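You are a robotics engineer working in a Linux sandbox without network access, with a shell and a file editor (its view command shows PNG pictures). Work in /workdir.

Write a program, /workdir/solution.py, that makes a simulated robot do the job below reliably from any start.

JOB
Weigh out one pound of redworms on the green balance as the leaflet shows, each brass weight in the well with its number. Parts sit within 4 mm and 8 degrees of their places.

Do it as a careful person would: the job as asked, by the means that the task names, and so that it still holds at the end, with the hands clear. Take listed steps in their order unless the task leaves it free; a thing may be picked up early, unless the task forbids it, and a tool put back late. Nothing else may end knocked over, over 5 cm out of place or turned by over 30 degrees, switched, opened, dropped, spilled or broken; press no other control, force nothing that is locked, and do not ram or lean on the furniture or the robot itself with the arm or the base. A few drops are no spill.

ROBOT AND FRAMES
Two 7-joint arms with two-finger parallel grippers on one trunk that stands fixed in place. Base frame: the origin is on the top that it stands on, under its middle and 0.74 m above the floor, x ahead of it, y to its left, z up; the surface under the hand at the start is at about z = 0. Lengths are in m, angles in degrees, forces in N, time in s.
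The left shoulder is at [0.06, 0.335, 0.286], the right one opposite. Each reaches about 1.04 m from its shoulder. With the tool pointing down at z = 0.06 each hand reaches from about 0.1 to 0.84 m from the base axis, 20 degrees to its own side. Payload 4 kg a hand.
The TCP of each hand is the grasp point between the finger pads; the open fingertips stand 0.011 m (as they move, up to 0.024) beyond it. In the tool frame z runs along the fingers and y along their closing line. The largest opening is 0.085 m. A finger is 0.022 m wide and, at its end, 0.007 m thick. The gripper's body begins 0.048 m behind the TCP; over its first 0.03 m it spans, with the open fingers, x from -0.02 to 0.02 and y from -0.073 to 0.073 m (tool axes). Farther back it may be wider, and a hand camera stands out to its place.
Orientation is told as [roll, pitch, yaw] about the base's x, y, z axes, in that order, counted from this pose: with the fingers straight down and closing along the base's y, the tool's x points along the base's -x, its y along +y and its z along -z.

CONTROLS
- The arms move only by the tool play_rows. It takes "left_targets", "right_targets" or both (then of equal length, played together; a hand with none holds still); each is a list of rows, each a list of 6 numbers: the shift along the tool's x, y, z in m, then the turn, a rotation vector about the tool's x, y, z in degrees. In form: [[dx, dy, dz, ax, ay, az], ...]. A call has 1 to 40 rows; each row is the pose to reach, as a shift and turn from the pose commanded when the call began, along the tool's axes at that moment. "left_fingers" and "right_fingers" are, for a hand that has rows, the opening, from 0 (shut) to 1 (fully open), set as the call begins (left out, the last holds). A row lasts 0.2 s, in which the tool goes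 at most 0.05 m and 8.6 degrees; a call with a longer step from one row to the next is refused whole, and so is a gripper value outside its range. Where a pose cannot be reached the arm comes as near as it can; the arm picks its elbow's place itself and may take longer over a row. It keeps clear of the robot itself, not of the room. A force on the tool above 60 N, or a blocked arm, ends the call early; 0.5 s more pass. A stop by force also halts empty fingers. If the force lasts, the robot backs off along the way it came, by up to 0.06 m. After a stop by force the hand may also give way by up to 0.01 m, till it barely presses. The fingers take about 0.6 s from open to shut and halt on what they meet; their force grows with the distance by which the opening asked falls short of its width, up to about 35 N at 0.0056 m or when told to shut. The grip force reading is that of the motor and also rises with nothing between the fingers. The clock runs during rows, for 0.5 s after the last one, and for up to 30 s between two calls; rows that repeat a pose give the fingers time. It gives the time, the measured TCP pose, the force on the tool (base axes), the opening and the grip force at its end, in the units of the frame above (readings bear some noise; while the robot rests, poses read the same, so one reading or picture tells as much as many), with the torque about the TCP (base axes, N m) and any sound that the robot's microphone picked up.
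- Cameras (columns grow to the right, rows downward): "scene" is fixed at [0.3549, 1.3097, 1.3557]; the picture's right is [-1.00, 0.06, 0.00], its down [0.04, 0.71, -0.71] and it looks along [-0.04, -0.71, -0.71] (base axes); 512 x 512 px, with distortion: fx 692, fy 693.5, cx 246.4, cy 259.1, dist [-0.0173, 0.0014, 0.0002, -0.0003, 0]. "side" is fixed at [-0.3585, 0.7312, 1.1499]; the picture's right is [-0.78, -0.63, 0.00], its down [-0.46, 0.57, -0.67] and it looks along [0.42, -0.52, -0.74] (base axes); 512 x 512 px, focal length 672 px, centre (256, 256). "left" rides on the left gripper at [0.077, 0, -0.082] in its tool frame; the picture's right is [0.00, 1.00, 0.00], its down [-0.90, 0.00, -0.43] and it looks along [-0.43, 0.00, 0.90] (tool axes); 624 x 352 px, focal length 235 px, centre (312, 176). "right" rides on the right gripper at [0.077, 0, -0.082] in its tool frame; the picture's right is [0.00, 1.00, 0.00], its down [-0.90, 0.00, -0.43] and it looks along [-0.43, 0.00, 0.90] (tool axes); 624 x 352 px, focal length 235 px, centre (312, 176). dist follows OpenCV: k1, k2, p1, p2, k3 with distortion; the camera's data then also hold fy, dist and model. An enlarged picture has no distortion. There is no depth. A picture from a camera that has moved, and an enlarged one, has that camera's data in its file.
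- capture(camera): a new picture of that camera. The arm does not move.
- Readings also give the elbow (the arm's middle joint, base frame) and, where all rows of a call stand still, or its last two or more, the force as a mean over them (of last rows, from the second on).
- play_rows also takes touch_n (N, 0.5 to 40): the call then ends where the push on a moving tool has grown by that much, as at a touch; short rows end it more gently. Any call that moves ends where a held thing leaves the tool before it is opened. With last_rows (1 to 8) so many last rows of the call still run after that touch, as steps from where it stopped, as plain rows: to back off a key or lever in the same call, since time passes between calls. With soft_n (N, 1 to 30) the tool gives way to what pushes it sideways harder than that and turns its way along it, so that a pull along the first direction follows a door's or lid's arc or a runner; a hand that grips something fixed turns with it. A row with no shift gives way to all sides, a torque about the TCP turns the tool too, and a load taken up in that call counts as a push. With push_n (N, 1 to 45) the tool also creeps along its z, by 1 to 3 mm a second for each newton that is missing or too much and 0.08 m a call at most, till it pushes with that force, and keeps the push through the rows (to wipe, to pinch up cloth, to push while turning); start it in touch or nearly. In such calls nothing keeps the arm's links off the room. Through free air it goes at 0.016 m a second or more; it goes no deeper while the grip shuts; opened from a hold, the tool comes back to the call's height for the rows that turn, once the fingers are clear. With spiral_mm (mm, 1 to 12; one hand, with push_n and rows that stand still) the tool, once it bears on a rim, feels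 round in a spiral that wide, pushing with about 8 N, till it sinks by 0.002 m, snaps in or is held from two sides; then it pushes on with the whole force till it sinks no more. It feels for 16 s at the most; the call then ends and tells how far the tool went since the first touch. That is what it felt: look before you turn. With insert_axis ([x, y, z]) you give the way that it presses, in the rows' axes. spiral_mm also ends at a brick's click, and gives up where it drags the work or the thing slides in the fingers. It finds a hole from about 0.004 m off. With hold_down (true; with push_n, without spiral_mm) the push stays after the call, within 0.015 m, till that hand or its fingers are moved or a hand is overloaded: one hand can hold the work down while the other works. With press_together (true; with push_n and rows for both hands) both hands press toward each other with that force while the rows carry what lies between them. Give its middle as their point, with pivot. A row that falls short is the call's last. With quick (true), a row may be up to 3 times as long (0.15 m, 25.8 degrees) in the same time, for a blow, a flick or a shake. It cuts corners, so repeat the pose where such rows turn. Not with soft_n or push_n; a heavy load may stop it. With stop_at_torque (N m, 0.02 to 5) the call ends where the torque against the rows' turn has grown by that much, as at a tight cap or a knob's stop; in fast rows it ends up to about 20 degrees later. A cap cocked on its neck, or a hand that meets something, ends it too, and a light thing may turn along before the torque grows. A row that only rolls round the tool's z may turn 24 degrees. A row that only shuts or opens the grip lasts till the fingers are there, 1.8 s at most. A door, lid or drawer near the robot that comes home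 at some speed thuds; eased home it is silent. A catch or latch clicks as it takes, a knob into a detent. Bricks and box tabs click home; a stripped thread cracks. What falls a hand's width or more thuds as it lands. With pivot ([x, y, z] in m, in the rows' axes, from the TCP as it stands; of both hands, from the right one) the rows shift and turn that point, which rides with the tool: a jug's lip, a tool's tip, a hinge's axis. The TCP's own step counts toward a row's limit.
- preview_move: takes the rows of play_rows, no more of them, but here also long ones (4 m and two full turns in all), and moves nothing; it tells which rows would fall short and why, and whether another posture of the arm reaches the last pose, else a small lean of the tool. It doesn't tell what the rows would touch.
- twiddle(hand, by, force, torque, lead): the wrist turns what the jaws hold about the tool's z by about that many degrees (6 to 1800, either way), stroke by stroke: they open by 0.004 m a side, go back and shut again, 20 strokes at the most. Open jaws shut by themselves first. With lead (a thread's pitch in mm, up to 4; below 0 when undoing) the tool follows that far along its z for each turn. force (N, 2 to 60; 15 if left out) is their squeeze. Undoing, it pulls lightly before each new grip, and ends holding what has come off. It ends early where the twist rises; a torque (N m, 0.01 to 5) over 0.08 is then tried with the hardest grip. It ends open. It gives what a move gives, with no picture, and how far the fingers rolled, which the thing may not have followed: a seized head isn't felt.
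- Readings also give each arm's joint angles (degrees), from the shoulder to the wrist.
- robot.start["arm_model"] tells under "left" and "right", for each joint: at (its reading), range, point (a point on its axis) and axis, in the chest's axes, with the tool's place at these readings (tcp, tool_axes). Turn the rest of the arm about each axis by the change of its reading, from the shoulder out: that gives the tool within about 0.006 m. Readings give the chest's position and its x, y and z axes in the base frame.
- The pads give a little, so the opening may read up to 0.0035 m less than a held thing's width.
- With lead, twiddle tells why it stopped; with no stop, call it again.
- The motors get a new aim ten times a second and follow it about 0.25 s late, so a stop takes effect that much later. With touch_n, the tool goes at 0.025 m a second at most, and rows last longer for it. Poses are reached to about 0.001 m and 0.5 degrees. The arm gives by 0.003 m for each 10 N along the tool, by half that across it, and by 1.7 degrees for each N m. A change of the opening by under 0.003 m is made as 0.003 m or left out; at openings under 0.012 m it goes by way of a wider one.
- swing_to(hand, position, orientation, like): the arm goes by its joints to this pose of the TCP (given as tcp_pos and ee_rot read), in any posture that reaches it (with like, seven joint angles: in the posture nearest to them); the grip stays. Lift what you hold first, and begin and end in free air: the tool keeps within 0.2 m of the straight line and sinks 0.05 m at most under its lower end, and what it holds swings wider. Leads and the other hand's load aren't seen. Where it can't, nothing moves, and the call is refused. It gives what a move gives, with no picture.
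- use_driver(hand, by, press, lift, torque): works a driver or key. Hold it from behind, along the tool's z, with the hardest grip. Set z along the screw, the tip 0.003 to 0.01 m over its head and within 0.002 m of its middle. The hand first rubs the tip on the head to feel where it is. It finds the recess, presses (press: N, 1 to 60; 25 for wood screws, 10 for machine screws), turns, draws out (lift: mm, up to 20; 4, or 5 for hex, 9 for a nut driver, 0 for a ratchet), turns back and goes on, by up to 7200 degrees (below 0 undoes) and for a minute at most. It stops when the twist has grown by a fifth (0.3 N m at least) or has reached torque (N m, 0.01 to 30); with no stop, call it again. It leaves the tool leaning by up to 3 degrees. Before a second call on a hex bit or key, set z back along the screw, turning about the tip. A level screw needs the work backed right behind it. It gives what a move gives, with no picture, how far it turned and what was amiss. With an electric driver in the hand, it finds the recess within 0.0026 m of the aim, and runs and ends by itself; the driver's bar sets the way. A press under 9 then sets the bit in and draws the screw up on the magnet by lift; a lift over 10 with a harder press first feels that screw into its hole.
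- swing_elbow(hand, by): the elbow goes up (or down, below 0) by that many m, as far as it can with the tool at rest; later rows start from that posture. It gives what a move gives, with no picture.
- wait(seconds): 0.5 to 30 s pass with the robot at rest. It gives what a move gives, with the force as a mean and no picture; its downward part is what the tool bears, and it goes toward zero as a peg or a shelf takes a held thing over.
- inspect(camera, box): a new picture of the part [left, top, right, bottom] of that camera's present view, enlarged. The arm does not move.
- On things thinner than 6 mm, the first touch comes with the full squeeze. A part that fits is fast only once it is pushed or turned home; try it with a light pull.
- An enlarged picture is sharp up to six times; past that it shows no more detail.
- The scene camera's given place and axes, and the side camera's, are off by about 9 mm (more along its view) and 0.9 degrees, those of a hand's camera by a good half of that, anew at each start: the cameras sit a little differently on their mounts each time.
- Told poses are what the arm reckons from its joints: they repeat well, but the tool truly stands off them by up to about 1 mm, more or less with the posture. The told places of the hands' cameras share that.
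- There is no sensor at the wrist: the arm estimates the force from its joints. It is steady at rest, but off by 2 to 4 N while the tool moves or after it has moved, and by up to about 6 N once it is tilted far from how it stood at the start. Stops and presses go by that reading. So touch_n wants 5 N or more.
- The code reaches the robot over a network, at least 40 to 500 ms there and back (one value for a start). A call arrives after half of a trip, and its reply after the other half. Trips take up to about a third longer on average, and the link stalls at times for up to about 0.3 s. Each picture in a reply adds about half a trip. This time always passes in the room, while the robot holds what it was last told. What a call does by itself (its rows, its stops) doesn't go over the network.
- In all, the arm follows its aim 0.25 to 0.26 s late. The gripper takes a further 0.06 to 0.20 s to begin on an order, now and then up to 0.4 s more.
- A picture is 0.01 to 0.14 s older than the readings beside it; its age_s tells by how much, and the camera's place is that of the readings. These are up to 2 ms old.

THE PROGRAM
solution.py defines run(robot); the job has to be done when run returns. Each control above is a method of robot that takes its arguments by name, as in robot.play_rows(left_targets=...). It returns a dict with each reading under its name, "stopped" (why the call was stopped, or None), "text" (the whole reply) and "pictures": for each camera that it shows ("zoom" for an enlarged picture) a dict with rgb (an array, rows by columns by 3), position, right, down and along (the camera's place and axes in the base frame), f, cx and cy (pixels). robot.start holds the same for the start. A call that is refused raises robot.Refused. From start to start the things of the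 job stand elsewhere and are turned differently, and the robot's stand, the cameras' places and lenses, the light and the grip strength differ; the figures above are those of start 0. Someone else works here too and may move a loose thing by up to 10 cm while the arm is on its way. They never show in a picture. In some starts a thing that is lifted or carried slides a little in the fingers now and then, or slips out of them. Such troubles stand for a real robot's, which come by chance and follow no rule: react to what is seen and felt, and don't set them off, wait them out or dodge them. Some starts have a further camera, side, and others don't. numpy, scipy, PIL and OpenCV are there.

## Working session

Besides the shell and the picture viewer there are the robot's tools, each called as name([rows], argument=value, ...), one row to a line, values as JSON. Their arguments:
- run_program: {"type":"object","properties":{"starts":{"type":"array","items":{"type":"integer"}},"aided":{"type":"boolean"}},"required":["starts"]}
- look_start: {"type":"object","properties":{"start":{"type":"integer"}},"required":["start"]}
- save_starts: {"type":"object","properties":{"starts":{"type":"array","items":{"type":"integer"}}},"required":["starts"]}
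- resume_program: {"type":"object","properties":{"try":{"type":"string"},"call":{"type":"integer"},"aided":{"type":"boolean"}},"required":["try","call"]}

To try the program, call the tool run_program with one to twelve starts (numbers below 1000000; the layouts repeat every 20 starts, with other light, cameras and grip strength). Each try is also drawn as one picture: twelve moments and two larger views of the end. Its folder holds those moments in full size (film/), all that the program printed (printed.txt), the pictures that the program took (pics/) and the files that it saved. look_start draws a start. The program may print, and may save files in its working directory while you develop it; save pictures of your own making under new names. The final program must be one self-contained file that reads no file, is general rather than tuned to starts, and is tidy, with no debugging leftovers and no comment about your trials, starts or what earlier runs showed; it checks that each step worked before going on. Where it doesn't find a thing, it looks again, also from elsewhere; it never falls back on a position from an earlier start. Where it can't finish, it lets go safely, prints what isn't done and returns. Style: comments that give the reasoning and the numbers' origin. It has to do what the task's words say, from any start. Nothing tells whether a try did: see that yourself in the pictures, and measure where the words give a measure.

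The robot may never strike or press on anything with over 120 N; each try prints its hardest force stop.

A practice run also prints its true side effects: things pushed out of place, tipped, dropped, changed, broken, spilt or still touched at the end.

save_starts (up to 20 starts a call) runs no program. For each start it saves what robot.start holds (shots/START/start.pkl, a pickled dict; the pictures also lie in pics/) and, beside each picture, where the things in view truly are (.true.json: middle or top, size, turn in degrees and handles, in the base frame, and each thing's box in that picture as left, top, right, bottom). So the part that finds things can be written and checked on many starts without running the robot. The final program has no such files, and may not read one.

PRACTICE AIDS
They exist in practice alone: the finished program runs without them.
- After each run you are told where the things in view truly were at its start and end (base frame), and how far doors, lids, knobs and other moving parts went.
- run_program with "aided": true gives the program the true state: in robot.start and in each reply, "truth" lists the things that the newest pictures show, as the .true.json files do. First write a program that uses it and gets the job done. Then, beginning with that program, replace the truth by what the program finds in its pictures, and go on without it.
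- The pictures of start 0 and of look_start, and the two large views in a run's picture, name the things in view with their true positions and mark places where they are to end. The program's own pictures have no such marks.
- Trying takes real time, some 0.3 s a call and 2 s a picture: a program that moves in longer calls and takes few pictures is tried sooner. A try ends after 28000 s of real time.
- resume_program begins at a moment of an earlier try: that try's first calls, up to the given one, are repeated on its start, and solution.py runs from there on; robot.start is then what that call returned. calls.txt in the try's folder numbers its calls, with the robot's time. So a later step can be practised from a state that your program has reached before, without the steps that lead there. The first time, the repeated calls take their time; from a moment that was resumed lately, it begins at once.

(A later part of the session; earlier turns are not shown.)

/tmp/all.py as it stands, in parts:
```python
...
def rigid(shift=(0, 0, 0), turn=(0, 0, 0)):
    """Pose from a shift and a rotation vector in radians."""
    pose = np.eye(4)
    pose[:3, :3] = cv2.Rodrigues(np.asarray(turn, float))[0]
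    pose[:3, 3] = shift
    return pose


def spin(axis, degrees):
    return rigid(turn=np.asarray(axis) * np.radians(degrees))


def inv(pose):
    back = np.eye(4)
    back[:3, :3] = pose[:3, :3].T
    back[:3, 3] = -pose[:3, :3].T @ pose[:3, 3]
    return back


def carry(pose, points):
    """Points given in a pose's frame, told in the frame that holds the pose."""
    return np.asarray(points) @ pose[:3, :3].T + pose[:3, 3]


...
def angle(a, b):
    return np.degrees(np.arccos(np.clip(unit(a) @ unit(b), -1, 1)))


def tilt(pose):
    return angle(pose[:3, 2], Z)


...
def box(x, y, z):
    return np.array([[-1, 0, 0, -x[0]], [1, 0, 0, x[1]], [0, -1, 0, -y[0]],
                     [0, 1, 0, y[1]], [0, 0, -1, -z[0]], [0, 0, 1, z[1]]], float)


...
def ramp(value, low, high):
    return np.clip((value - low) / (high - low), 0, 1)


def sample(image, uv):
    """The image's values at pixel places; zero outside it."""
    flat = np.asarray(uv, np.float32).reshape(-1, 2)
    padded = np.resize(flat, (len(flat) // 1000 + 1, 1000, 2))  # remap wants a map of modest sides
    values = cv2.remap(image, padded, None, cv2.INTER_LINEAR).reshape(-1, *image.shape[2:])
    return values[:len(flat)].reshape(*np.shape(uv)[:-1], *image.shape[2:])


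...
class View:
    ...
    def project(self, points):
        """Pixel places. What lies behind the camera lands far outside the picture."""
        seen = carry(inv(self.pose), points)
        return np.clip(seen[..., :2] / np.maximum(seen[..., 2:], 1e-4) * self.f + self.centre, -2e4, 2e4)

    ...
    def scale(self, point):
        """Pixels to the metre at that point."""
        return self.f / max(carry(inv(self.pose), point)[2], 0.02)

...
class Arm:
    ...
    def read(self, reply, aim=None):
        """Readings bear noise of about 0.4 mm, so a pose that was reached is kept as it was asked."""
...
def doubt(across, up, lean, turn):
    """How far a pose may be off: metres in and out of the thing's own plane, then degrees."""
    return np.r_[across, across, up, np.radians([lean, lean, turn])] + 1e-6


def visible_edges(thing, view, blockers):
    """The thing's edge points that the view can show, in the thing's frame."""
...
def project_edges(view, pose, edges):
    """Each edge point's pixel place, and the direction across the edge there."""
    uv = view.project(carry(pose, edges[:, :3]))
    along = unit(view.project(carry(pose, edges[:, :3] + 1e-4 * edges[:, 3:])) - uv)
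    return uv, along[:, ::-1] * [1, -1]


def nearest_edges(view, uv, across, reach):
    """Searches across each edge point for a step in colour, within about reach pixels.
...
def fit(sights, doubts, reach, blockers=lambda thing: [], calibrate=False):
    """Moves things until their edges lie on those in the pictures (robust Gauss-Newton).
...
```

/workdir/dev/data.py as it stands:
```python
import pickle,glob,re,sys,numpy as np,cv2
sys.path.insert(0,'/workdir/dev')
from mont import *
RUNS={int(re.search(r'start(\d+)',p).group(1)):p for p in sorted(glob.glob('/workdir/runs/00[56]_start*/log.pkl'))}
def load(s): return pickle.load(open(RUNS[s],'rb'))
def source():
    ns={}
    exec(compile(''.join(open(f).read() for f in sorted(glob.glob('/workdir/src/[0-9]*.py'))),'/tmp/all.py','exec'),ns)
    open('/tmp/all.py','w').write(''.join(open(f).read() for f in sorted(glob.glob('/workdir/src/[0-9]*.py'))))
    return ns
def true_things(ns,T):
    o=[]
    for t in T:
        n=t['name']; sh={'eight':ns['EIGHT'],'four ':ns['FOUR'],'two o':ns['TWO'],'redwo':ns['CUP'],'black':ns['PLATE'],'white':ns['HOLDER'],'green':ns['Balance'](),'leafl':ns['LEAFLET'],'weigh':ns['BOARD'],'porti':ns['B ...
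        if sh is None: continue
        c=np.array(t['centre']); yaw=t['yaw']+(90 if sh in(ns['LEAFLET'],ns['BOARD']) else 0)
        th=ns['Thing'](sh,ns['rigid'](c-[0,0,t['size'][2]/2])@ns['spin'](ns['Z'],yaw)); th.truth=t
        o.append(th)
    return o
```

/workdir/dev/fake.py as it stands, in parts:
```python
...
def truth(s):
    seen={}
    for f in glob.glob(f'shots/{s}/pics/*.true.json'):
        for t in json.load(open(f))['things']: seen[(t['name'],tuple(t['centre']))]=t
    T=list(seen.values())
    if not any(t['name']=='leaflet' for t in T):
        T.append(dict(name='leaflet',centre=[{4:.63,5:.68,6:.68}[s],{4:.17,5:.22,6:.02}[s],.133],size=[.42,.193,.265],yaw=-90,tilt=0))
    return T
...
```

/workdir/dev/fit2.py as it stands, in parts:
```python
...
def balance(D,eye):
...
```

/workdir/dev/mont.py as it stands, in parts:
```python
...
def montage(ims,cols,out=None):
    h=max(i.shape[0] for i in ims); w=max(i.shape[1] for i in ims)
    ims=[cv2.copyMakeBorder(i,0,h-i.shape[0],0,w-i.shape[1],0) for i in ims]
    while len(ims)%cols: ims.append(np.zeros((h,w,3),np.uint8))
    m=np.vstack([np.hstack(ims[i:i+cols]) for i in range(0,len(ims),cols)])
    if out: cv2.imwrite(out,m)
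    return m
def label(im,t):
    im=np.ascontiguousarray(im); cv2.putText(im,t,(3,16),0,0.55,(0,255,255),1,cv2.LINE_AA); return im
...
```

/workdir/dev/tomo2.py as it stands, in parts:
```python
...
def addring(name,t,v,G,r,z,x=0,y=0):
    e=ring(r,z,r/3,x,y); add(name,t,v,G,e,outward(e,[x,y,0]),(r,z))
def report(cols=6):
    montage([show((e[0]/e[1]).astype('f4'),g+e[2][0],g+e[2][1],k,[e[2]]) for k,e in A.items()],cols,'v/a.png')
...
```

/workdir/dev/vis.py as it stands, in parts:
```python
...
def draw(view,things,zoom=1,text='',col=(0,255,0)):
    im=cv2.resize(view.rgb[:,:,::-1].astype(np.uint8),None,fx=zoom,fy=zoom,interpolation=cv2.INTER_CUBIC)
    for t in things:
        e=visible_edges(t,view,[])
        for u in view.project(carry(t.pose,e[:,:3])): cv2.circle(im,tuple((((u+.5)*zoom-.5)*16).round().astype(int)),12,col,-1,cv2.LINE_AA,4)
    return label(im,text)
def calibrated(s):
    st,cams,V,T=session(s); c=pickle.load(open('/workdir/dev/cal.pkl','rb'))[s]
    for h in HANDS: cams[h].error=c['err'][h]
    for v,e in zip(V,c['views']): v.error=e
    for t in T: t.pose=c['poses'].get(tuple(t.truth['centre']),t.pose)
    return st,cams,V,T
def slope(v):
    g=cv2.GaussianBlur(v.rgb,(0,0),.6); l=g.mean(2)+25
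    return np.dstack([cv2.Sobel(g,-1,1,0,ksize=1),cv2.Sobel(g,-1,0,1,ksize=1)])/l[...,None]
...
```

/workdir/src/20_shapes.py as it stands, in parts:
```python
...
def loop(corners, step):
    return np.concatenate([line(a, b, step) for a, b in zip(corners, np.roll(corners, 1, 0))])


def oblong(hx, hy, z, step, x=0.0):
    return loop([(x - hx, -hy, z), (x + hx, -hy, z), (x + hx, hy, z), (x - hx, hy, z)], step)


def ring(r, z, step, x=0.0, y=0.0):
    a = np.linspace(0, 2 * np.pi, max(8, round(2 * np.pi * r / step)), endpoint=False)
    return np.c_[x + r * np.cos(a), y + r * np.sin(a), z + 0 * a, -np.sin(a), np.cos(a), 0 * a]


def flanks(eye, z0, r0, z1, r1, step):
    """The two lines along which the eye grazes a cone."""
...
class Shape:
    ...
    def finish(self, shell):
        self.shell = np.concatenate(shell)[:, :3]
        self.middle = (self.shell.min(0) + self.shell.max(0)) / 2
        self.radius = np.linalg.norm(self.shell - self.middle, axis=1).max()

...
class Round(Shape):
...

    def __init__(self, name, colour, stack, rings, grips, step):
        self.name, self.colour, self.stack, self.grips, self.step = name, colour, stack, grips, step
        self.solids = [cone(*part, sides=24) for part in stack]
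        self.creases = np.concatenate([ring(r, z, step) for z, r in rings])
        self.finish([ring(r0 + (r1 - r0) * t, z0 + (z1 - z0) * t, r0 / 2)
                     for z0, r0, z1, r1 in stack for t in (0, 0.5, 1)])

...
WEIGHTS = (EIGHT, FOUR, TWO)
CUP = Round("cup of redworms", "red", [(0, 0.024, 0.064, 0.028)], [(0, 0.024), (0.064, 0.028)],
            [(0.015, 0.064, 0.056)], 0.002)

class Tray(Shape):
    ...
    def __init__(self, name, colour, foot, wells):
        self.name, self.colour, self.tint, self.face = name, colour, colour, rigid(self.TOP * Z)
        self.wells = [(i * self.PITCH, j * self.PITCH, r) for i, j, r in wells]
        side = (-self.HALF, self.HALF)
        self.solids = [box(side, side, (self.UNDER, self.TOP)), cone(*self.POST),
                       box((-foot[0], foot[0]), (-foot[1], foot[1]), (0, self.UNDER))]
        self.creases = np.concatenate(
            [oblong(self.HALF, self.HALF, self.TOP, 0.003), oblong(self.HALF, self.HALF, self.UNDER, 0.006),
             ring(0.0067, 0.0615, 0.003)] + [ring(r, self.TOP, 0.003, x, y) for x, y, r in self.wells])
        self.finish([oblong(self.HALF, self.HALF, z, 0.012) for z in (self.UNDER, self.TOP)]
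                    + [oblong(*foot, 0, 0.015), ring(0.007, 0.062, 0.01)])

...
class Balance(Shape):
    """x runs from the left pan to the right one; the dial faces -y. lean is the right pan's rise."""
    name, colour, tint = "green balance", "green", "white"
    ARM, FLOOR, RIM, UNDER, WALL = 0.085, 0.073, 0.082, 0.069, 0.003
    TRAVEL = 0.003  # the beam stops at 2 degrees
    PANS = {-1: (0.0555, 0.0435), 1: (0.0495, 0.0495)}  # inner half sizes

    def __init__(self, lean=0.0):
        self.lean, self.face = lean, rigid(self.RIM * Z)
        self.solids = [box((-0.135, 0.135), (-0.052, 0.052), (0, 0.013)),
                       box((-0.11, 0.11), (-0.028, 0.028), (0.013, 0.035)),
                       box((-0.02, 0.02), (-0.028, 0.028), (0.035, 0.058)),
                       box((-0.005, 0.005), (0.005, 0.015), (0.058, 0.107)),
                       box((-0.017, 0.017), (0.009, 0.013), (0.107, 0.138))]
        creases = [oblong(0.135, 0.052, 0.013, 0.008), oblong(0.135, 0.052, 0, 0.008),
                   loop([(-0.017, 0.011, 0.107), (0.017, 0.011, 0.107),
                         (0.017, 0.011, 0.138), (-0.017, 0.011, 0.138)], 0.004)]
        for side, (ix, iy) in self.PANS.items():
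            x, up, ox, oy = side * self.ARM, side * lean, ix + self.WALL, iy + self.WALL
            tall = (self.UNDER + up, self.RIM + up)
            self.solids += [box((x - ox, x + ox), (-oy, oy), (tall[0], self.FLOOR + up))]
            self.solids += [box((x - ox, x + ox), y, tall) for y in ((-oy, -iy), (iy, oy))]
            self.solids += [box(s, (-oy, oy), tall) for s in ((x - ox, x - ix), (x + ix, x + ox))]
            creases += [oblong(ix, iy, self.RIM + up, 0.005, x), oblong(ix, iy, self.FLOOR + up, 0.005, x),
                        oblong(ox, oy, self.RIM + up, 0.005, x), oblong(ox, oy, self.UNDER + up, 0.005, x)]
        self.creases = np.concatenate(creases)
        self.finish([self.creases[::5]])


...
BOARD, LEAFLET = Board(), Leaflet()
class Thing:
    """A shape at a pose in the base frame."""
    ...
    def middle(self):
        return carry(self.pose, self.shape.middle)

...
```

View /workdir/v/a.png

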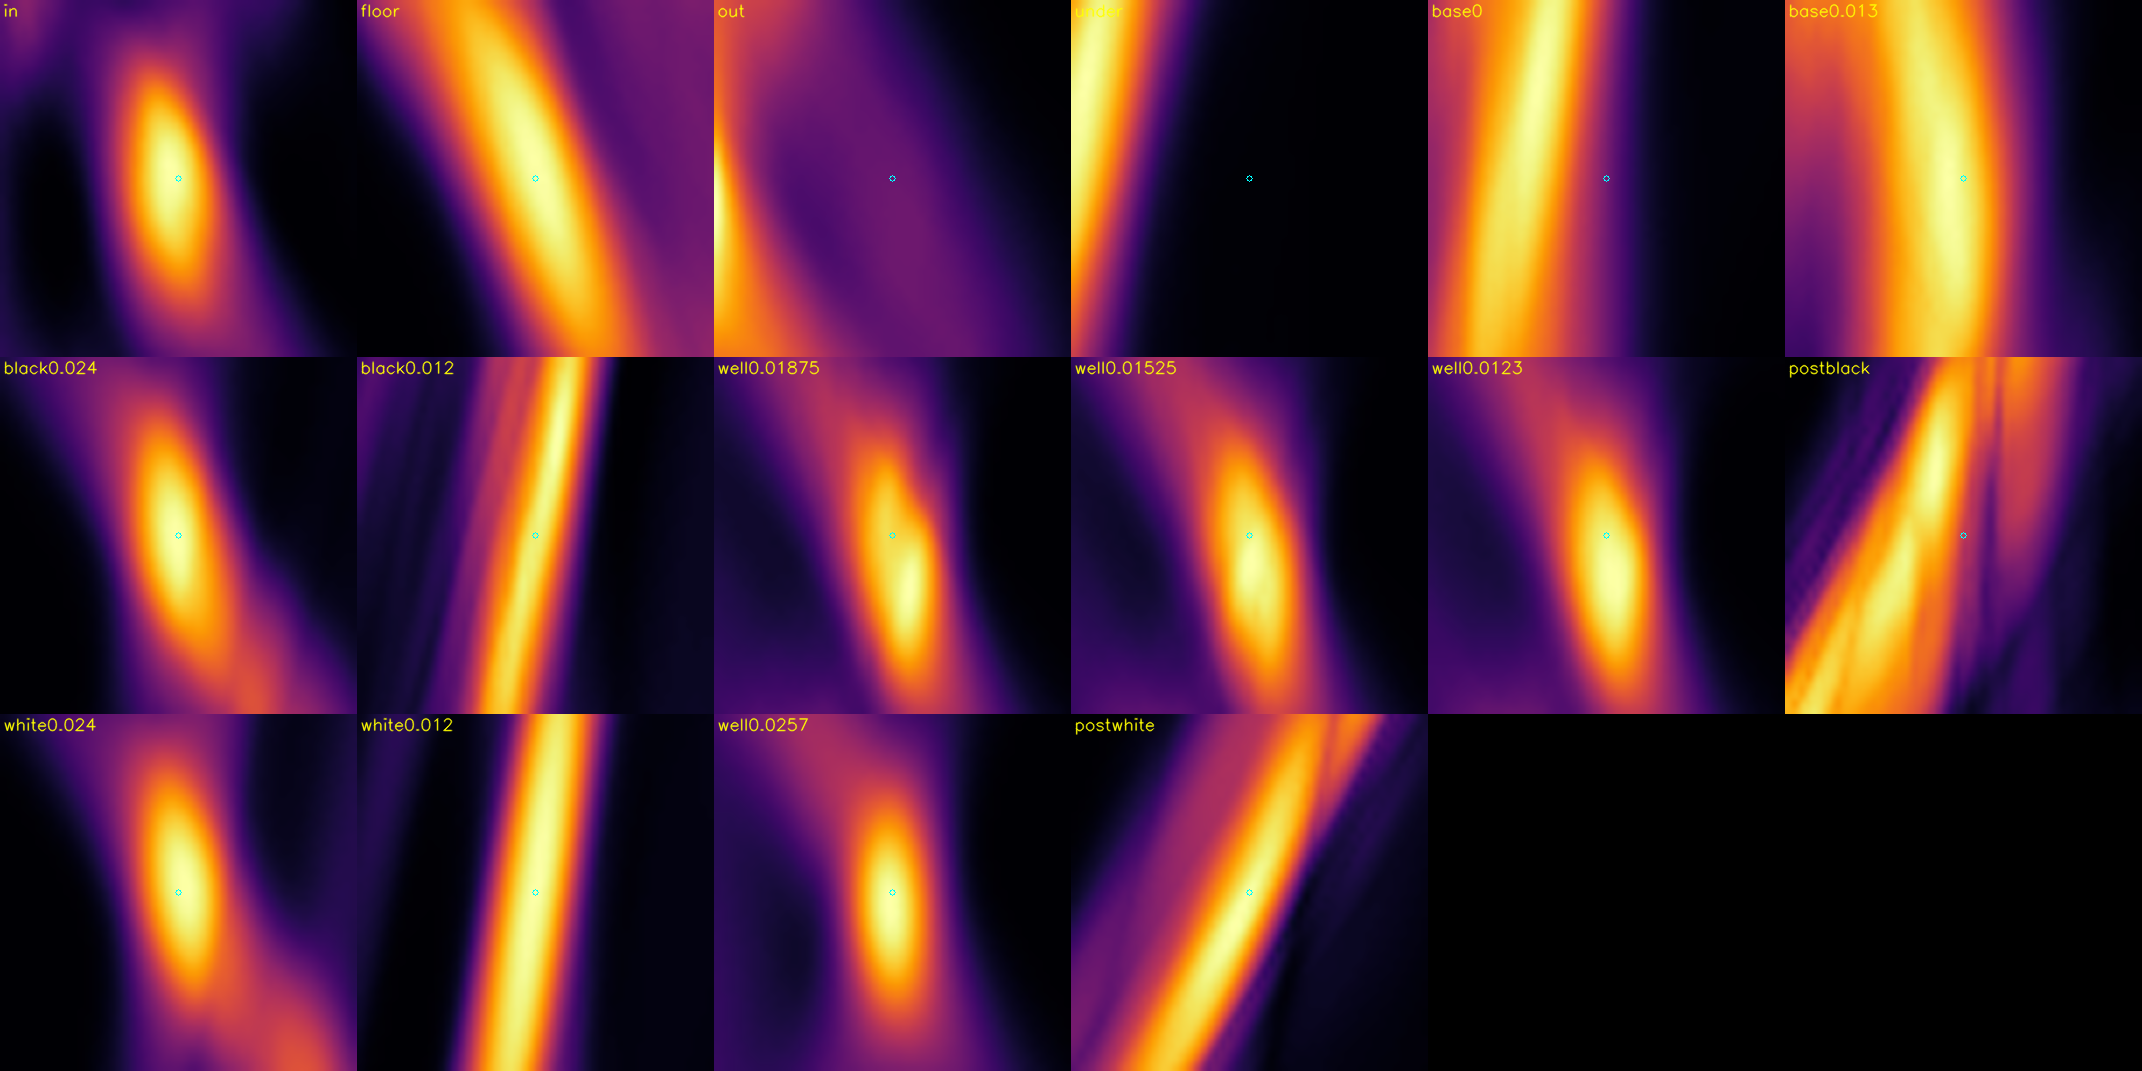

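```bash
cd /workdir && cat > /tmp/t7.py <<'E'
import sys; sys.path.insert(0,'/workdir/dev')
from vis import *
ims=[]
for s,k in ((17,1),(14,1),(16,0),(10,2)):
    st,cams,V,T=calibrated(s); b=[t for t in T if isinstance(t.shape,Balance)][0]
    v=[v for v in V if v.name==b.truth['name']][k]
    cs=[np.array([.085*sd+i*Balance.PANS[sd][0],j*Balance.PANS[sd][1],.078]) for sd in(-1,1) for i in(-1,1) for j in(-1,1)]
    cs=sorted(cs,key=lambda c:np.linalg.norm(carry(b.pose,c)-v.eye))
    for c in (cs[0],cs[3]):
        u=v.project(carry(b.pose,c)); z=6; M=np.array([[z,0,230-z*u[0]],[0,z,230-z*u[1]]])
        im=cv2.warpAffine(v.rgb[:,:,::-1].astype('u1'),M,(460,460),flags=cv2.INTER_CUBIC)
        e=visible_edges(b,v,[])
        for p,q in zip(v.project(carry(b.pose,e[:,:3])),e): cv2.circle(im,tuple((M@np.r_[p,1]).round().astype(int)),2,(0,255,0) if q[2]>.08 else (0,0,255) if q[2]>.072 else (255,0,0),-1)
        ims.append(label(im,str((carry(inv(b.pose),v.eye)-c).round(2))))
montage(ims,4,'v/a.png')
E
python3 /tmp/t7.py
```

```text
(no output)
```

View /workdir/v/a.png

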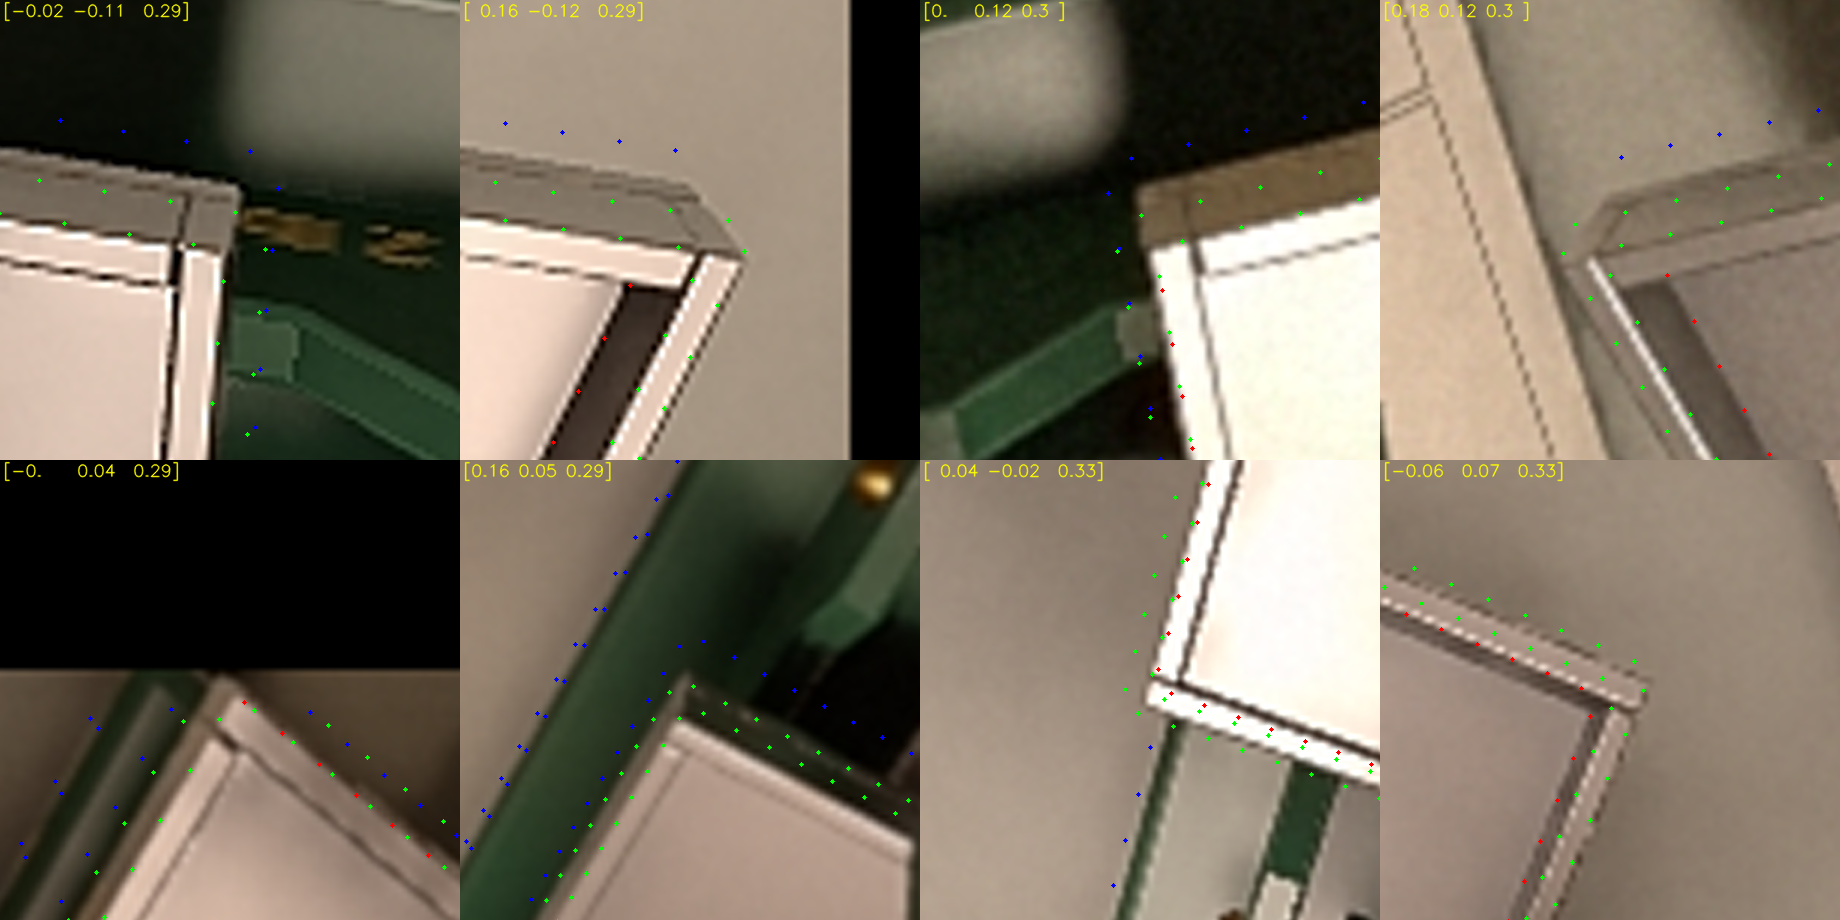

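```bash
cd /workdir && sed -i 's/ARM, FLOOR, RIM, UNDER, WALL = 0.085, 0.073, 0.082, 0.069, 0.003/ARM, FLOOR, RIM, UNDER, WALL = 0.085, 0.0775, 0.0855, 0.0745, 0.003/; s/PANS = {-1: (0.0555, 0.0435), 1: (0.0495, 0.0495)}/PANS = {-1: (0.053, 0.041), 1: (0.047, 0.047)}/' src/20_shapes.py && python3 dev/tomo.py | cut -c1-130 | tail -5; python3 dev/tomo2.py | cut -c1-90 | head -6; python3 -c "
import cv2; im=cv2.imread('v/a.png'); cv2.imwrite('v/a.png',cv2.resize(im[:357],None,fx=.6,fy=.6))"
```

```text
18 [0.63 0.52 0.78 0.81 0.75 0.87 0.92 0.91 0.87 0.97 0.96 0.95] [np.float64(9.0), np.float64(10.8)]
3 [0.76 0.77 0.85 0.74 0.83 0.86 0.92 0.93 0.95 0.96 0.96 0.95] [np.float64(8.5), np.float64(9.5)]
4 [0.75 0.71 0.85 0.7  0.72 0.84 0.98 0.96 0.96] [np.float64(9.2)]
6 [0.79 0.74 0.83 0.81 0.83 0.85 0.96 0.93 0.95] [np.float64(9.6)]
9 [0.75 0.76 0.89 0.77 0.73 0.88 0.96 0.95 0.95] [np.float64(10.4)]
in (0.3,85.2|0.65) (-0.4,86.5|0.59)
floor (-0.1,77.4|0.70)
out (3.3,85.6|0.63)
under 
base0 (-0.5,-2.4|0.59)
base0.013 (-0.2,12.5|0.67)
```

View /workdir/v/a.png

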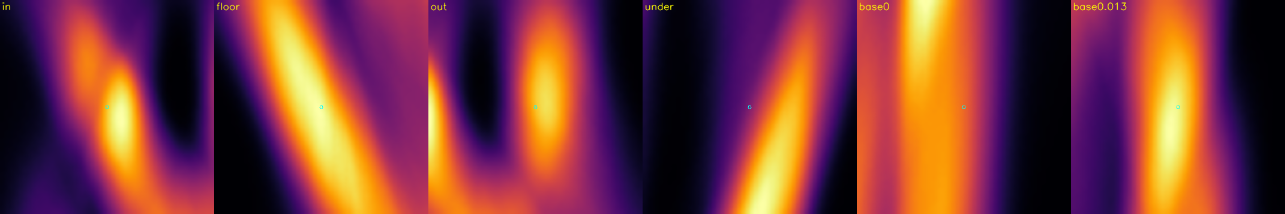

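```bash
cd /workdir && sed -i 's/ARM, FLOOR, RIM, UNDER, WALL = 0.085, 0.0775, 0.0855, 0.0745, 0.003/ARM, FLOOR, RIM, UNDER, WALL = 0.085, 0.077, 0.0853, 0.073, 0.0031/; s/PANS = {-1: (0.053, 0.041), 1: (0.047, 0.047)}/PANS = {-1: (0.0532, 0.0412), 1: (0.0472, 0.0472)}/; s/creases = \[oblong(0.135, 0.052, 0.013, 0.008), oblong(0.135, 0.052, 0, 0.008),/creases = [oblong(0.1348, 0.0518, 0.0125, 0.008), oblong(0.1342, 0.0512, 0, 0.012),/; s/ring(0.0067, 0.0615, 0.003)/ring(0.0065, 0.0617, 0.003)/' src/20_shapes.py && python3 - <<'E'
p='/workdir/src/20_shapes.py'; s=open(p).read()
s=s.replace('''                   loop([(-0.017, 0.011, 0.107), (0.017, 0.011, 0.107),
                         (0.017, 0.011, 0.138), (-0.017, 0.011, 0.138)], 0.004)]''','''                   rigid_edges]''') if 0 else s
s=s.replace('''                   loop([(-0.017, 0.011, 0.107), (0.017, 0.011, 0.107),
                         (0.017, 0.011, 0.138), (-0.017, 0.011, 0.138)], 0.004)]''','''                   oblong(0.017, 0.0022, 0.138, 0.004) + [0, 0.012, 0, 0, 0, 0]]''')
s=s.replace("box((-0.017, 0.017), (0.009, 0.013), (0.107, 0.138))","box((-0.017, 0.017), (0.0098, 0.0142), (0.107, 0.138))")
s=s.replace('''    def __init__(self, name, colour, stack, rings, grips, step):
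        self.name, self.colour, self.stack, self.grips, self.step = name, colour, stack, grips, step
''','''    def __init__(self, name, colour, stack, rings, grips, step, bright=None):
        self.name, self.colour, self.stack, self.grips, self.step = name, colour, stack, grips, step
        self.bright = bright  # a disc that shows the colour in full, where the sides show it only in part
''')
s=s.replace('''[(0.015, 0.064, 0.056)], 0.002)''','''[(0.015, 0.064, 0.056)], 0.002, ring(0.0255, 0.059, 0.008)[:, :3])''')
open(p,'w').write(s)
E
cat >> src/65_search.py <<'E'

def likeliest_spot(colour, views, known, allowed):
    """Where the pictures agree most on a patch of that colour: (score, point).

    allowed(points) tells where to consider. The heights cover the bench and the balance.
    """
    cell, radius = 0.004, {"brass": 0.011, "red": 0.024}[colour]
    xy = np.dstack(np.meshgrid(np.arange(-0.06, 0.74, cell), np.arange(-0.8, 0.9, cell)))
    best = (0.0, None)
    for level, z in enumerate(radius * 1.7 + np.array([0, 0.02, 0.05, 0.09])):
        grid = np.dstack([xy, np.full(xy.shape[:2], z)])
        hits, count = 0.0, 0.8
        for view in views:
            uv, free = view.project(grid), view.free(known)
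            hits, count = hits + sample(view.colour(colour) * free, uv), count + sample(free, uv)
        score = cv2.GaussianBlur(hits / count, (0, 0), 0.6 * radius / cell) * (1 - 0.1 * level)
        peaks = (score == cv2.dilate(score, np.ones((5, 5)))) & (score > best[0]) & (score > 0.02)
        points, score = grid[peaks], score[peaks] * allowed(grid[peaks])
        if len(points) and score.max() > best[0]:
            best = (float(score.max()), points[score.argmax()])
    return best


def attitudes():
    """Turns that point a thing's axis every way, about 22 degrees apart."""
    return [spin(Z, a) @ spin(Y, t) for t in (0, 20, 45, 70, 95, 120, 150, 180)
            for a in np.linspace(0, 360, int(18 * np.sin(np.radians(t))) + 1, endpoint=False)]


def search_round(shapes, views, middle, known, span):
    """Poses within span of middle whose outlines cover most of the colour, the best first.

    Returns (gain, thing) pairs; the gain is the area of colour covered less that of what is not.
    """
    cell = max(shape.radius for shape in shapes) / 20
    steps = np.arange(-span, span + cell, 1.5 * cell)
    middles = middle + np.stack(np.meshgrid(steps, steps, steps), -1).reshape(-1, 3)
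    n, frames = 26, []
    for view in views:
        zoom = 1 / (cell * view.scale(middle))
        size = tuple(np.round(view.size * zoom).astype(int))
        colour = view.colour(shapes[0].colour)
        # A glint is white whatever it lies on, so it counts neither way.
        free = view.free(known) * np.maximum(colour, ramp(-view.rgb.min(2), -235, -215))
        colour, free = (cv2.resize(a, size, interpolation=cv2.INTER_AREA) for a in (colour * free, free))
        frames.append((view, zoom, colour, free, (view.project(middles) + 0.5) * zoom - 0.5))
    found = []
    for shape, turn in product(shapes, attitudes()):
        pose = rigid(middle) @ turn @ rigid(-shape.middle)
        gain = 0.0
        for view, zoom, colour, free, places in frames:
            def drawn(parts):
                kernel = np.zeros((2 * n + 1, 2 * n + 1), np.float32)
                for points in parts:
                    uv = (view.project(carry(pose, points)) - view.project(middle)) * zoom + n
                    cv2.fillConvexPoly(kernel, cv2.convexHull(np.round(8 * uv).astype(np.int32)), 1, shift=3)
                return cv2.blur(kernel, (3, 3)) ** 2  # takes back the half pixel that drawing adds
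            gains = cv2.filter2D(colour - (0.5 if shape.bright is None else 0.25) * free, -1,
                                 drawn(shape.parts), borderType=cv2.BORDER_CONSTANT)
            if shape.bright is not None and angle(view.eye - middle, pose[:3, 2]) < 70:
                gains += cv2.filter2D(colour - 0.8 * free, -1, drawn([shape.bright]), borderType=cv2.BORDER_CONSTANT)
            gain = gain + sample(gains, places) * cell ** 2 / len(views)
        # Nothing sinks into the bench.
        gain[middles[:, 2] - middle[2] + carry(pose, shape.shell)[:, 2].min() < -0.004] = -1
        found.append((float(gain.max()), Thing(shape, rigid(middles[gain.argmax()] - middle) @ pose)))
    return sorted(found, key=lambda pair: -pair[0])

E
python3 - <<'E'
p='/workdir/src/20_shapes.py'; s=open(p).read()
s=s.replace('''        self.finish([ring(r0 + (r1 - r0) * t''','''        self.parts = [np.r_[ring(r0, z0, r0 / 3), ring(r1, z1, r1 / 3)][:, :3] for z0, r0, z1, r1 in stack]
        self.finish([ring(r0 + (r1 - r0) * t''')
open(p,'w').write(s)
E
python3 dev/tomo.py >/dev/null
cat > /tmp/t8.py <<'E'
import sys; sys.path.insert(0,'/workdir/dev')
from vis import *
for s in RUNS:
    st,cams,V,T=calibrated(s); S=[v for v in V if v.name.startswith('survey')]
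    known=[t for t in T if isinstance(t.shape,(Balance,Leaflet))]
    leaf=[t for t in T if t.shape is LEAFLET][0]; o=f'{s:2}'; t0=time.time()
    for col in('red','brass'):
        R=[t for t in T if t.shape.colour==col]; rej=[]
        def allowed(p):
            ok=(abs(p[:,1]-leaf.pose[1,3])<.7)&(p[:,0]<leaf.pose[0,3]+.1)&(p[:,0]>0)
            for r in rej: ok&=np.linalg.norm(p[:,:2]-r[:2],axis=1)>.03
            return ok
        for k in range(5):
            sc,p=likeliest_spot(col,S,known,allowed)
            if p is None: o+=' none'; continue
            t=min(R,key=lambda t:np.linalg.norm(t.truth['centre']-p)) if R else None
            d=np.linalg.norm(t.truth['centre']-p) if t else 1
            o+=f' {sc:.2f}/{d*1e3:2.0f}' if d<.04 else f' {sc:.2f}@{p.round(2)}'
            if d<.04:
                R.remove(t); known.append(t)
            else: rej.append(p)
        o+=' |'
    print(o,round(time.time()-t0))
E
python3 /tmp/t8.py
```

```text
 0 0.64/20 0.61/20 0.61/19 0.54/16 0.03@[ 0.15 -0.23  0.06] | 0.78/10 0.66/10 0.58/ 5 0.52/ 6 0.28@[0.33 0.71 0.11] | 4
14 0.72/15 0.64/20 0.62/21 0.57/21 none | 0.65/15 0.58/ 9 0.55/13 0.51/ 7 0.36@[0.09 0.77 0.02] | 4
10 0.70/15 0.64/20 0.61/21 0.59/14 0.15@[ 0.1  -0.22  0.04] | 0.66/14 0.65/10 0.57/13 0.51@[0.09 0.76 0.02] 0.49/ 6 | 4
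11 0.73/16 0.70/11 0.61/14 0.58/ 8 0.15@[ 0.42 -0.07  0.04] | 0.69/16 0.66/10 0.64/ 5 0.57/ 6 0.24@[0.12 0.71 0.02] | 3
12 0.64/14 0.63/21 0.60/21 0.59/20 0.06@[ 0.54 -0.17  0.04] | 0.70/14 0.67/ 8 0.58/ 5 0.46/ 6 0.29@[0.16 0.68 0.11] | 4
16 0.76/15 0.71/16 0.66/20 0.59/ 9 0.15@[ 0.15 -0.19  0.04] | 0.66/ 3 0.61/15 0.59/11 0.57/ 6 0.38@[0.34 0.81 0.11] | 3
17 0.75/14 0.70/11 0.61/20 0.59/ 7 none | 0.73/10 0.61/16 0.48@[0.12 0.82 0.04] 0.47/ 7 0.46/ 6 | 3
18 0.73/10 0.64/10 0.58/22 0.57/24 0.06@[ 0.11 -0.3   0.04] | 0.86/ 4 0.63/10 0.60/ 5 0.55/ 6 0.28@[0.1  0.66 0.02] | 4
 3 0.66/10 0.60/21 0.59/ 5 0.58/18 0.04@[ 0.14 -0.3   0.04] | 0.83/ 5 0.69/ 9 0.65/ 6 0.57/13 0.28@[0.13 0.62 0.02] | 4
 4 0.74/16 0.71/10 0.63/21 0.61/20 0.15@[0.12 0.06 0.04] | 0.56/15 0.51/12 0.51/ 7 0.43@[0.08 0.84 0.04] 0.39/11 | 4
 6 0.72/15 0.65/ 2 0.60/15 0.60/12 0.07@[ 0.3  -0.52  0.04] | 0.72/15 0.62/10 0.62/ 5 0.42/ 4 0.33@[0.15 0.72 0.07] | 4
 9 0.74/12 0.67/19 0.61/16 0.57/17 0.08@[ 0.11 -0.36  0.04] | 0.70/16 0.65/ 9 0.60/ 5 0.56/ 6 0.20@[0.1  0.66 0.02] | 4
```

```bash
cd /workdir && cat > /tmp/t9.py <<'E'
import sys; sys.path.insert(0,'/workdir/dev')
from vis import *
rng=np.random.default_rng(0); ims=[]; col=sys.argv[1]; res={}
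for s in RUNS:
    st,cams,V,T=calibrated(s); o=f'{s:2}'; t0=time.time()
    for t in T:
        if t.shape.colour!=col: continue
        vs=[v for v in V if v.t and v.t['centre']==t.truth['centre']]
        if len(vs)<2: o+=' noview'; continue
        c=search_round(WEIGHTS if col=='brass' else (CUP,),vs,np.array(t.truth['centre'])+rng.uniform(-.008,.008,3),[],.02 if col=='brass' else .03)
        R=[]
        for g,th in c[:4]:
            f=fit([(th,v) for v in vs],{th:doubt(.005,.005,15,0)},.003); R.append((f.mean(),g,th))
        f,g,th=max(R,key=lambda r:r[0]); res[s,tuple(t.truth['centre'])]=th.pose
        d=(carry(th.pose,[0,0,t.truth['size'][2]/2])-t.truth['centre'])*1e3
        o+=f" | {'' if th.shape is t.shape else 'WRONG'} g{g*1e6:4.0f} #{[r[2] for r in R].index(th)} f{f:.2f} d{d[0]:4.1f}{d[1]:5.1f}{d[2]:5.1f} t{t.truth['tilt']:3}{tilt(th.pose)-t.truth['tilt']:+.1f}"
        if np.linalg.norm(d)>1.8 or abs(tilt(th.pose)-t.truth['tilt'])>3 or f<.5: ims+=[cv2.resize(draw(v,[th],1,f'{s} {f:.2f}'),None,fx=.75,fy=.75) for v in vs]
    print(o,round(time.time()-t0))
pickle.dump(res,open(f'dev/{col}.pkl','wb'))
if ims: montage(ims[:16],4,'v/a.png')
print(len(ims))
E
python3 /tmp/t9.py brass
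```

```text
 0 |  g 504 #0 f0.82 d-0.3  0.5 -0.0 t 27+0.1 |  g 313 #0 f0.78 d-0.4  0.3 -0.7 t  0+0.5 |  g 206 #0 f0.84 d 0.1  0.5  0.2 t  0+0.2 |  g 217 #0 f0.73 d-0.5  0.1 -0.7 t  0+0.4 13
14 |  g 430 #0 f0.86 d-0.4  0.2  0.2 t  0+0.1 |  g 322 #0 f0.78 d-0.6  0.6 -1.5 t  0+0.5 |  g 235 #0 f0.77 d 0.1  0.6 -0.7 t100-0.2 |  g 193 #0 f0.76 d 0.0  0.1 -0.3 t  0+0.4 13
10 |  g 396 #0 f0.88 d-0.3 -0.4  0.3 t  0+0.1 |  g 284 #0 f0.78 d-0.7  0.3 -0.2 t  0+0.5 |  g 198 #0 f0.73 d-1.0 -0.3 -2.4 t  0+1.1 |  g 185 #0 f0.62 d-0.4  0.6  1.7 t100-0.0 12
11 |  g 489 #0 f0.85 d-0.6  1.0  0.4 t  0+0.3 |  g 331 #0 f0.80 d-1.3  1.5  0.2 t  0+0.6 |  g 211 #0 f0.78 d-1.3  1.1 -0.1 t  0+0.5 |  g 204 #0 f0.76 d-1.5  1.9 -0.2 t  0+0.6 12
12 |  g 483 #0 f0.88 d-0.6 -1.3  0.0 t  0+0.2 |  g 345 #0 f0.75 d-0.7 -1.3 -0.4 t 90-0.2 |  g 213 #0 f0.75 d-0.8 -1.6 -1.7 t  0+0.4 |  g 211 #0 f0.77 d-0.4 -1.6 -0.2 t  0+0.4 13
16 |  g 510 #0 f0.87 d-0.7 -0.5  0.5 t  0+0.2 |  g 293 #2 f0.76 d-0.7  0.1 -0.8 t  0+0.6 | WRONG g 333 #0 f0.36 d-25.1 -0.8 -0.0 t100-11.9 |  g 198 #0 f0.74 d-0.3 -0.5 -1.7 t  0+1.0 14
17 |  g 495 #0 f0.89 d-0.3  0.3  0.2 t  0+0.3 |  g 246 #3 f0.71 d 0.1 -0.6  0.3 t 91-2.0 |  g 173 #0 f0.76 d-0.7 -0.1 -0.5 t  0+0.7 |  g 197 #0 f0.74 d-0.6 -0.7 -1.9 t  0+0.7 15
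18 |  g 462 #0 f0.82 d 2.4 -0.3 -0.6 t  0+0.5 |  g 281 #0 f0.79 d 2.0  0.8 -0.3 t  0+0.4 |  g 212 #0 f0.80 d 1.2  0.3 -1.1 t  0+0.2 |  g 197 #0 f0.79 d 1.5  0.0 -0.6 t  0+0.3 16
 3 |  g 522 #0 f0.82 d 0.8  0.2  0.1 t  0+0.1 |  g 342 #0 f0.78 d 0.4  0.3 -0.5 t  0+0.2 |  g 183 #3 f0.70 d 1.2  0.6  0.3 t100-0.5 |  g 203 #0 f0.77 d 0.7  0.4 -2.0 t  0+0.6 14
 4 |  g 435 #0 f0.87 d 0.5  0.4  0.1 t  0+0.1 |  g 309 #0 f0.76 d-0.0  0.7 -1.4 t  0+0.3 |  g 155 #0 f0.67 d-0.0  0.5 -0.5 t100-0.3 |  g 202 #0 f0.80 d 0.5  0.4 -0.2 t  0+0.4 15
 6 |  g 466 #0 f0.84 d-0.3  0.0 -0.6 t  0+0.4 |  g 333 #0 f0.75 d-0.6  1.0 -1.7 t  0+0.2 |  g 215 #0 f0.72 d 0.8  1.3 -1.9 t  0+0.9 |  g 205 #0 f0.78 d 0.3  0.4 -1.3 t  0+0.3 18
 9 |  g 493 #0 f0.88 d-0.2  0.2  0.0 t  0+0.4 |  g 301 #0 f0.76 d-0.7 -0.3 -0.5 t  0+0.5 |  g 184 #0 f0.76 d-0.2  0.8 -1.1 t  0+0.3 |  g 238 #0 f0.78 d 0.2  0.3 -1.1 t  0+0.1 15
26
```

```bash
cd /workdir && cat > /tmp/t10.py <<'E'
import sys; sys.path.insert(0,'/workdir/dev')
from tomo2 import *
res=pickle.load(open('dev/brass.pkl','rb')); crops=[]; FL={}
for s in RUNS:
    st,cams,V,T=calibrated(s)
    for t in T:
        if t.shape.colour!='brass' or (s==16 and t.truth['tilt']>50): continue
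        vs=[v for v in V if v.t and v.t['centre']==t.truth['centre']]
        t.pose=res[s,tuple(t.truth['centre'])]
        if t.truth['tilt']==0:
            t.pose=rigid([*t.pose[:2,3],round(t.truth['foot_top_z'][0]/.009)*.009]); fit([(t,v) for v in vs],{t:doubt(.003,0,0,0)},.001)
        else: fit([(t,v) for v in vs],{t:doubt(.003,.003,3,0)},.001)
        for v in vs:
            G=slope(v); n=t.shape.name[0]; (z0,r,h,_),_,_,(k0,kr,k1,_)=t.shape.stack[-4:]
            for nm,(rr,zz) in dict(bot=(r,0),top=(r,h),k0=(kr,k0),k1=(kr-.0003,k1+.0002)).items(): addring(n+nm,t,v,G,rr,zz)
            if t.truth['tilt']>50 and len(crops)<6: crops.append(draw(v,[t],1))
            eye=carry(inv(t.pose),v.eye)
            for nm,part in (('body',(0.002,r,h-.001,r)),('knob',(k0+.001,kr,k1-.001,kr))):
                e=flanks(eye,*part,.001); uv,ac=project_edges(v,t.pose,e); o,su=nearest_edges(v,uv,ac,3); k=len(e)//2
                sg=np.sign(((uv-v.project(carry(t.pose,e[:,:3]*[0,0,1])))*ac).sum(1)); FL.setdefault(n+nm,[]).append(np.mean([np.median((o*sg)[:k]),np.median((o*sg)[k:])])/v.scale(t.middle))
report(4); montage(crops,3,'v/b.png')
for k,x in FL.items(): print(k,np.percentile(x,[25,50,75])*1e3)
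E
python3 /tmp/t10.py | cut -c1-80;  python3 -c "
import cv2; im=cv2.imread('v/a.png'); cv2.imwrite('v/a.png',cv2.resize(im,None,fx=.6,fy=.6))"
```

```text
8bot (17.5,0.3|0.60)
8top (17.1,25.0|0.69) (17.4,24.3|0.65)
8k0 (8.0,33.7|0.58) (7.4,30.9|0.37)
8k1 (7.0,42.8|0.63) (7.7,41.8|0.59)
4bot (14.0,1.4|0.51) (13.6,0.1|0.48)
4top (13.8,18.1|0.65)
4k0 (8.0,27.1|0.52) (6.6,24.7|0.34)
4k1 (7.0,36.2|0.61) (7.7,35.3|0.60)
2bot (11.0,1.9|0.52)
2top (10.8,12.3|0.59)
2k0 (8.0,21.2|0.55)
2k1 (7.0,30.2|0.56) (7.8,29.2|0.54)
8body [0.02 0.06 0.1 ]
8knob [-0.01  0.02  0.13]
4body [0.06 0.09 0.15]
4knob [-0.    0.02  0.12]
2body [0.02 0.06 0.09]
2knob [-0.    0.02  0.04]
```

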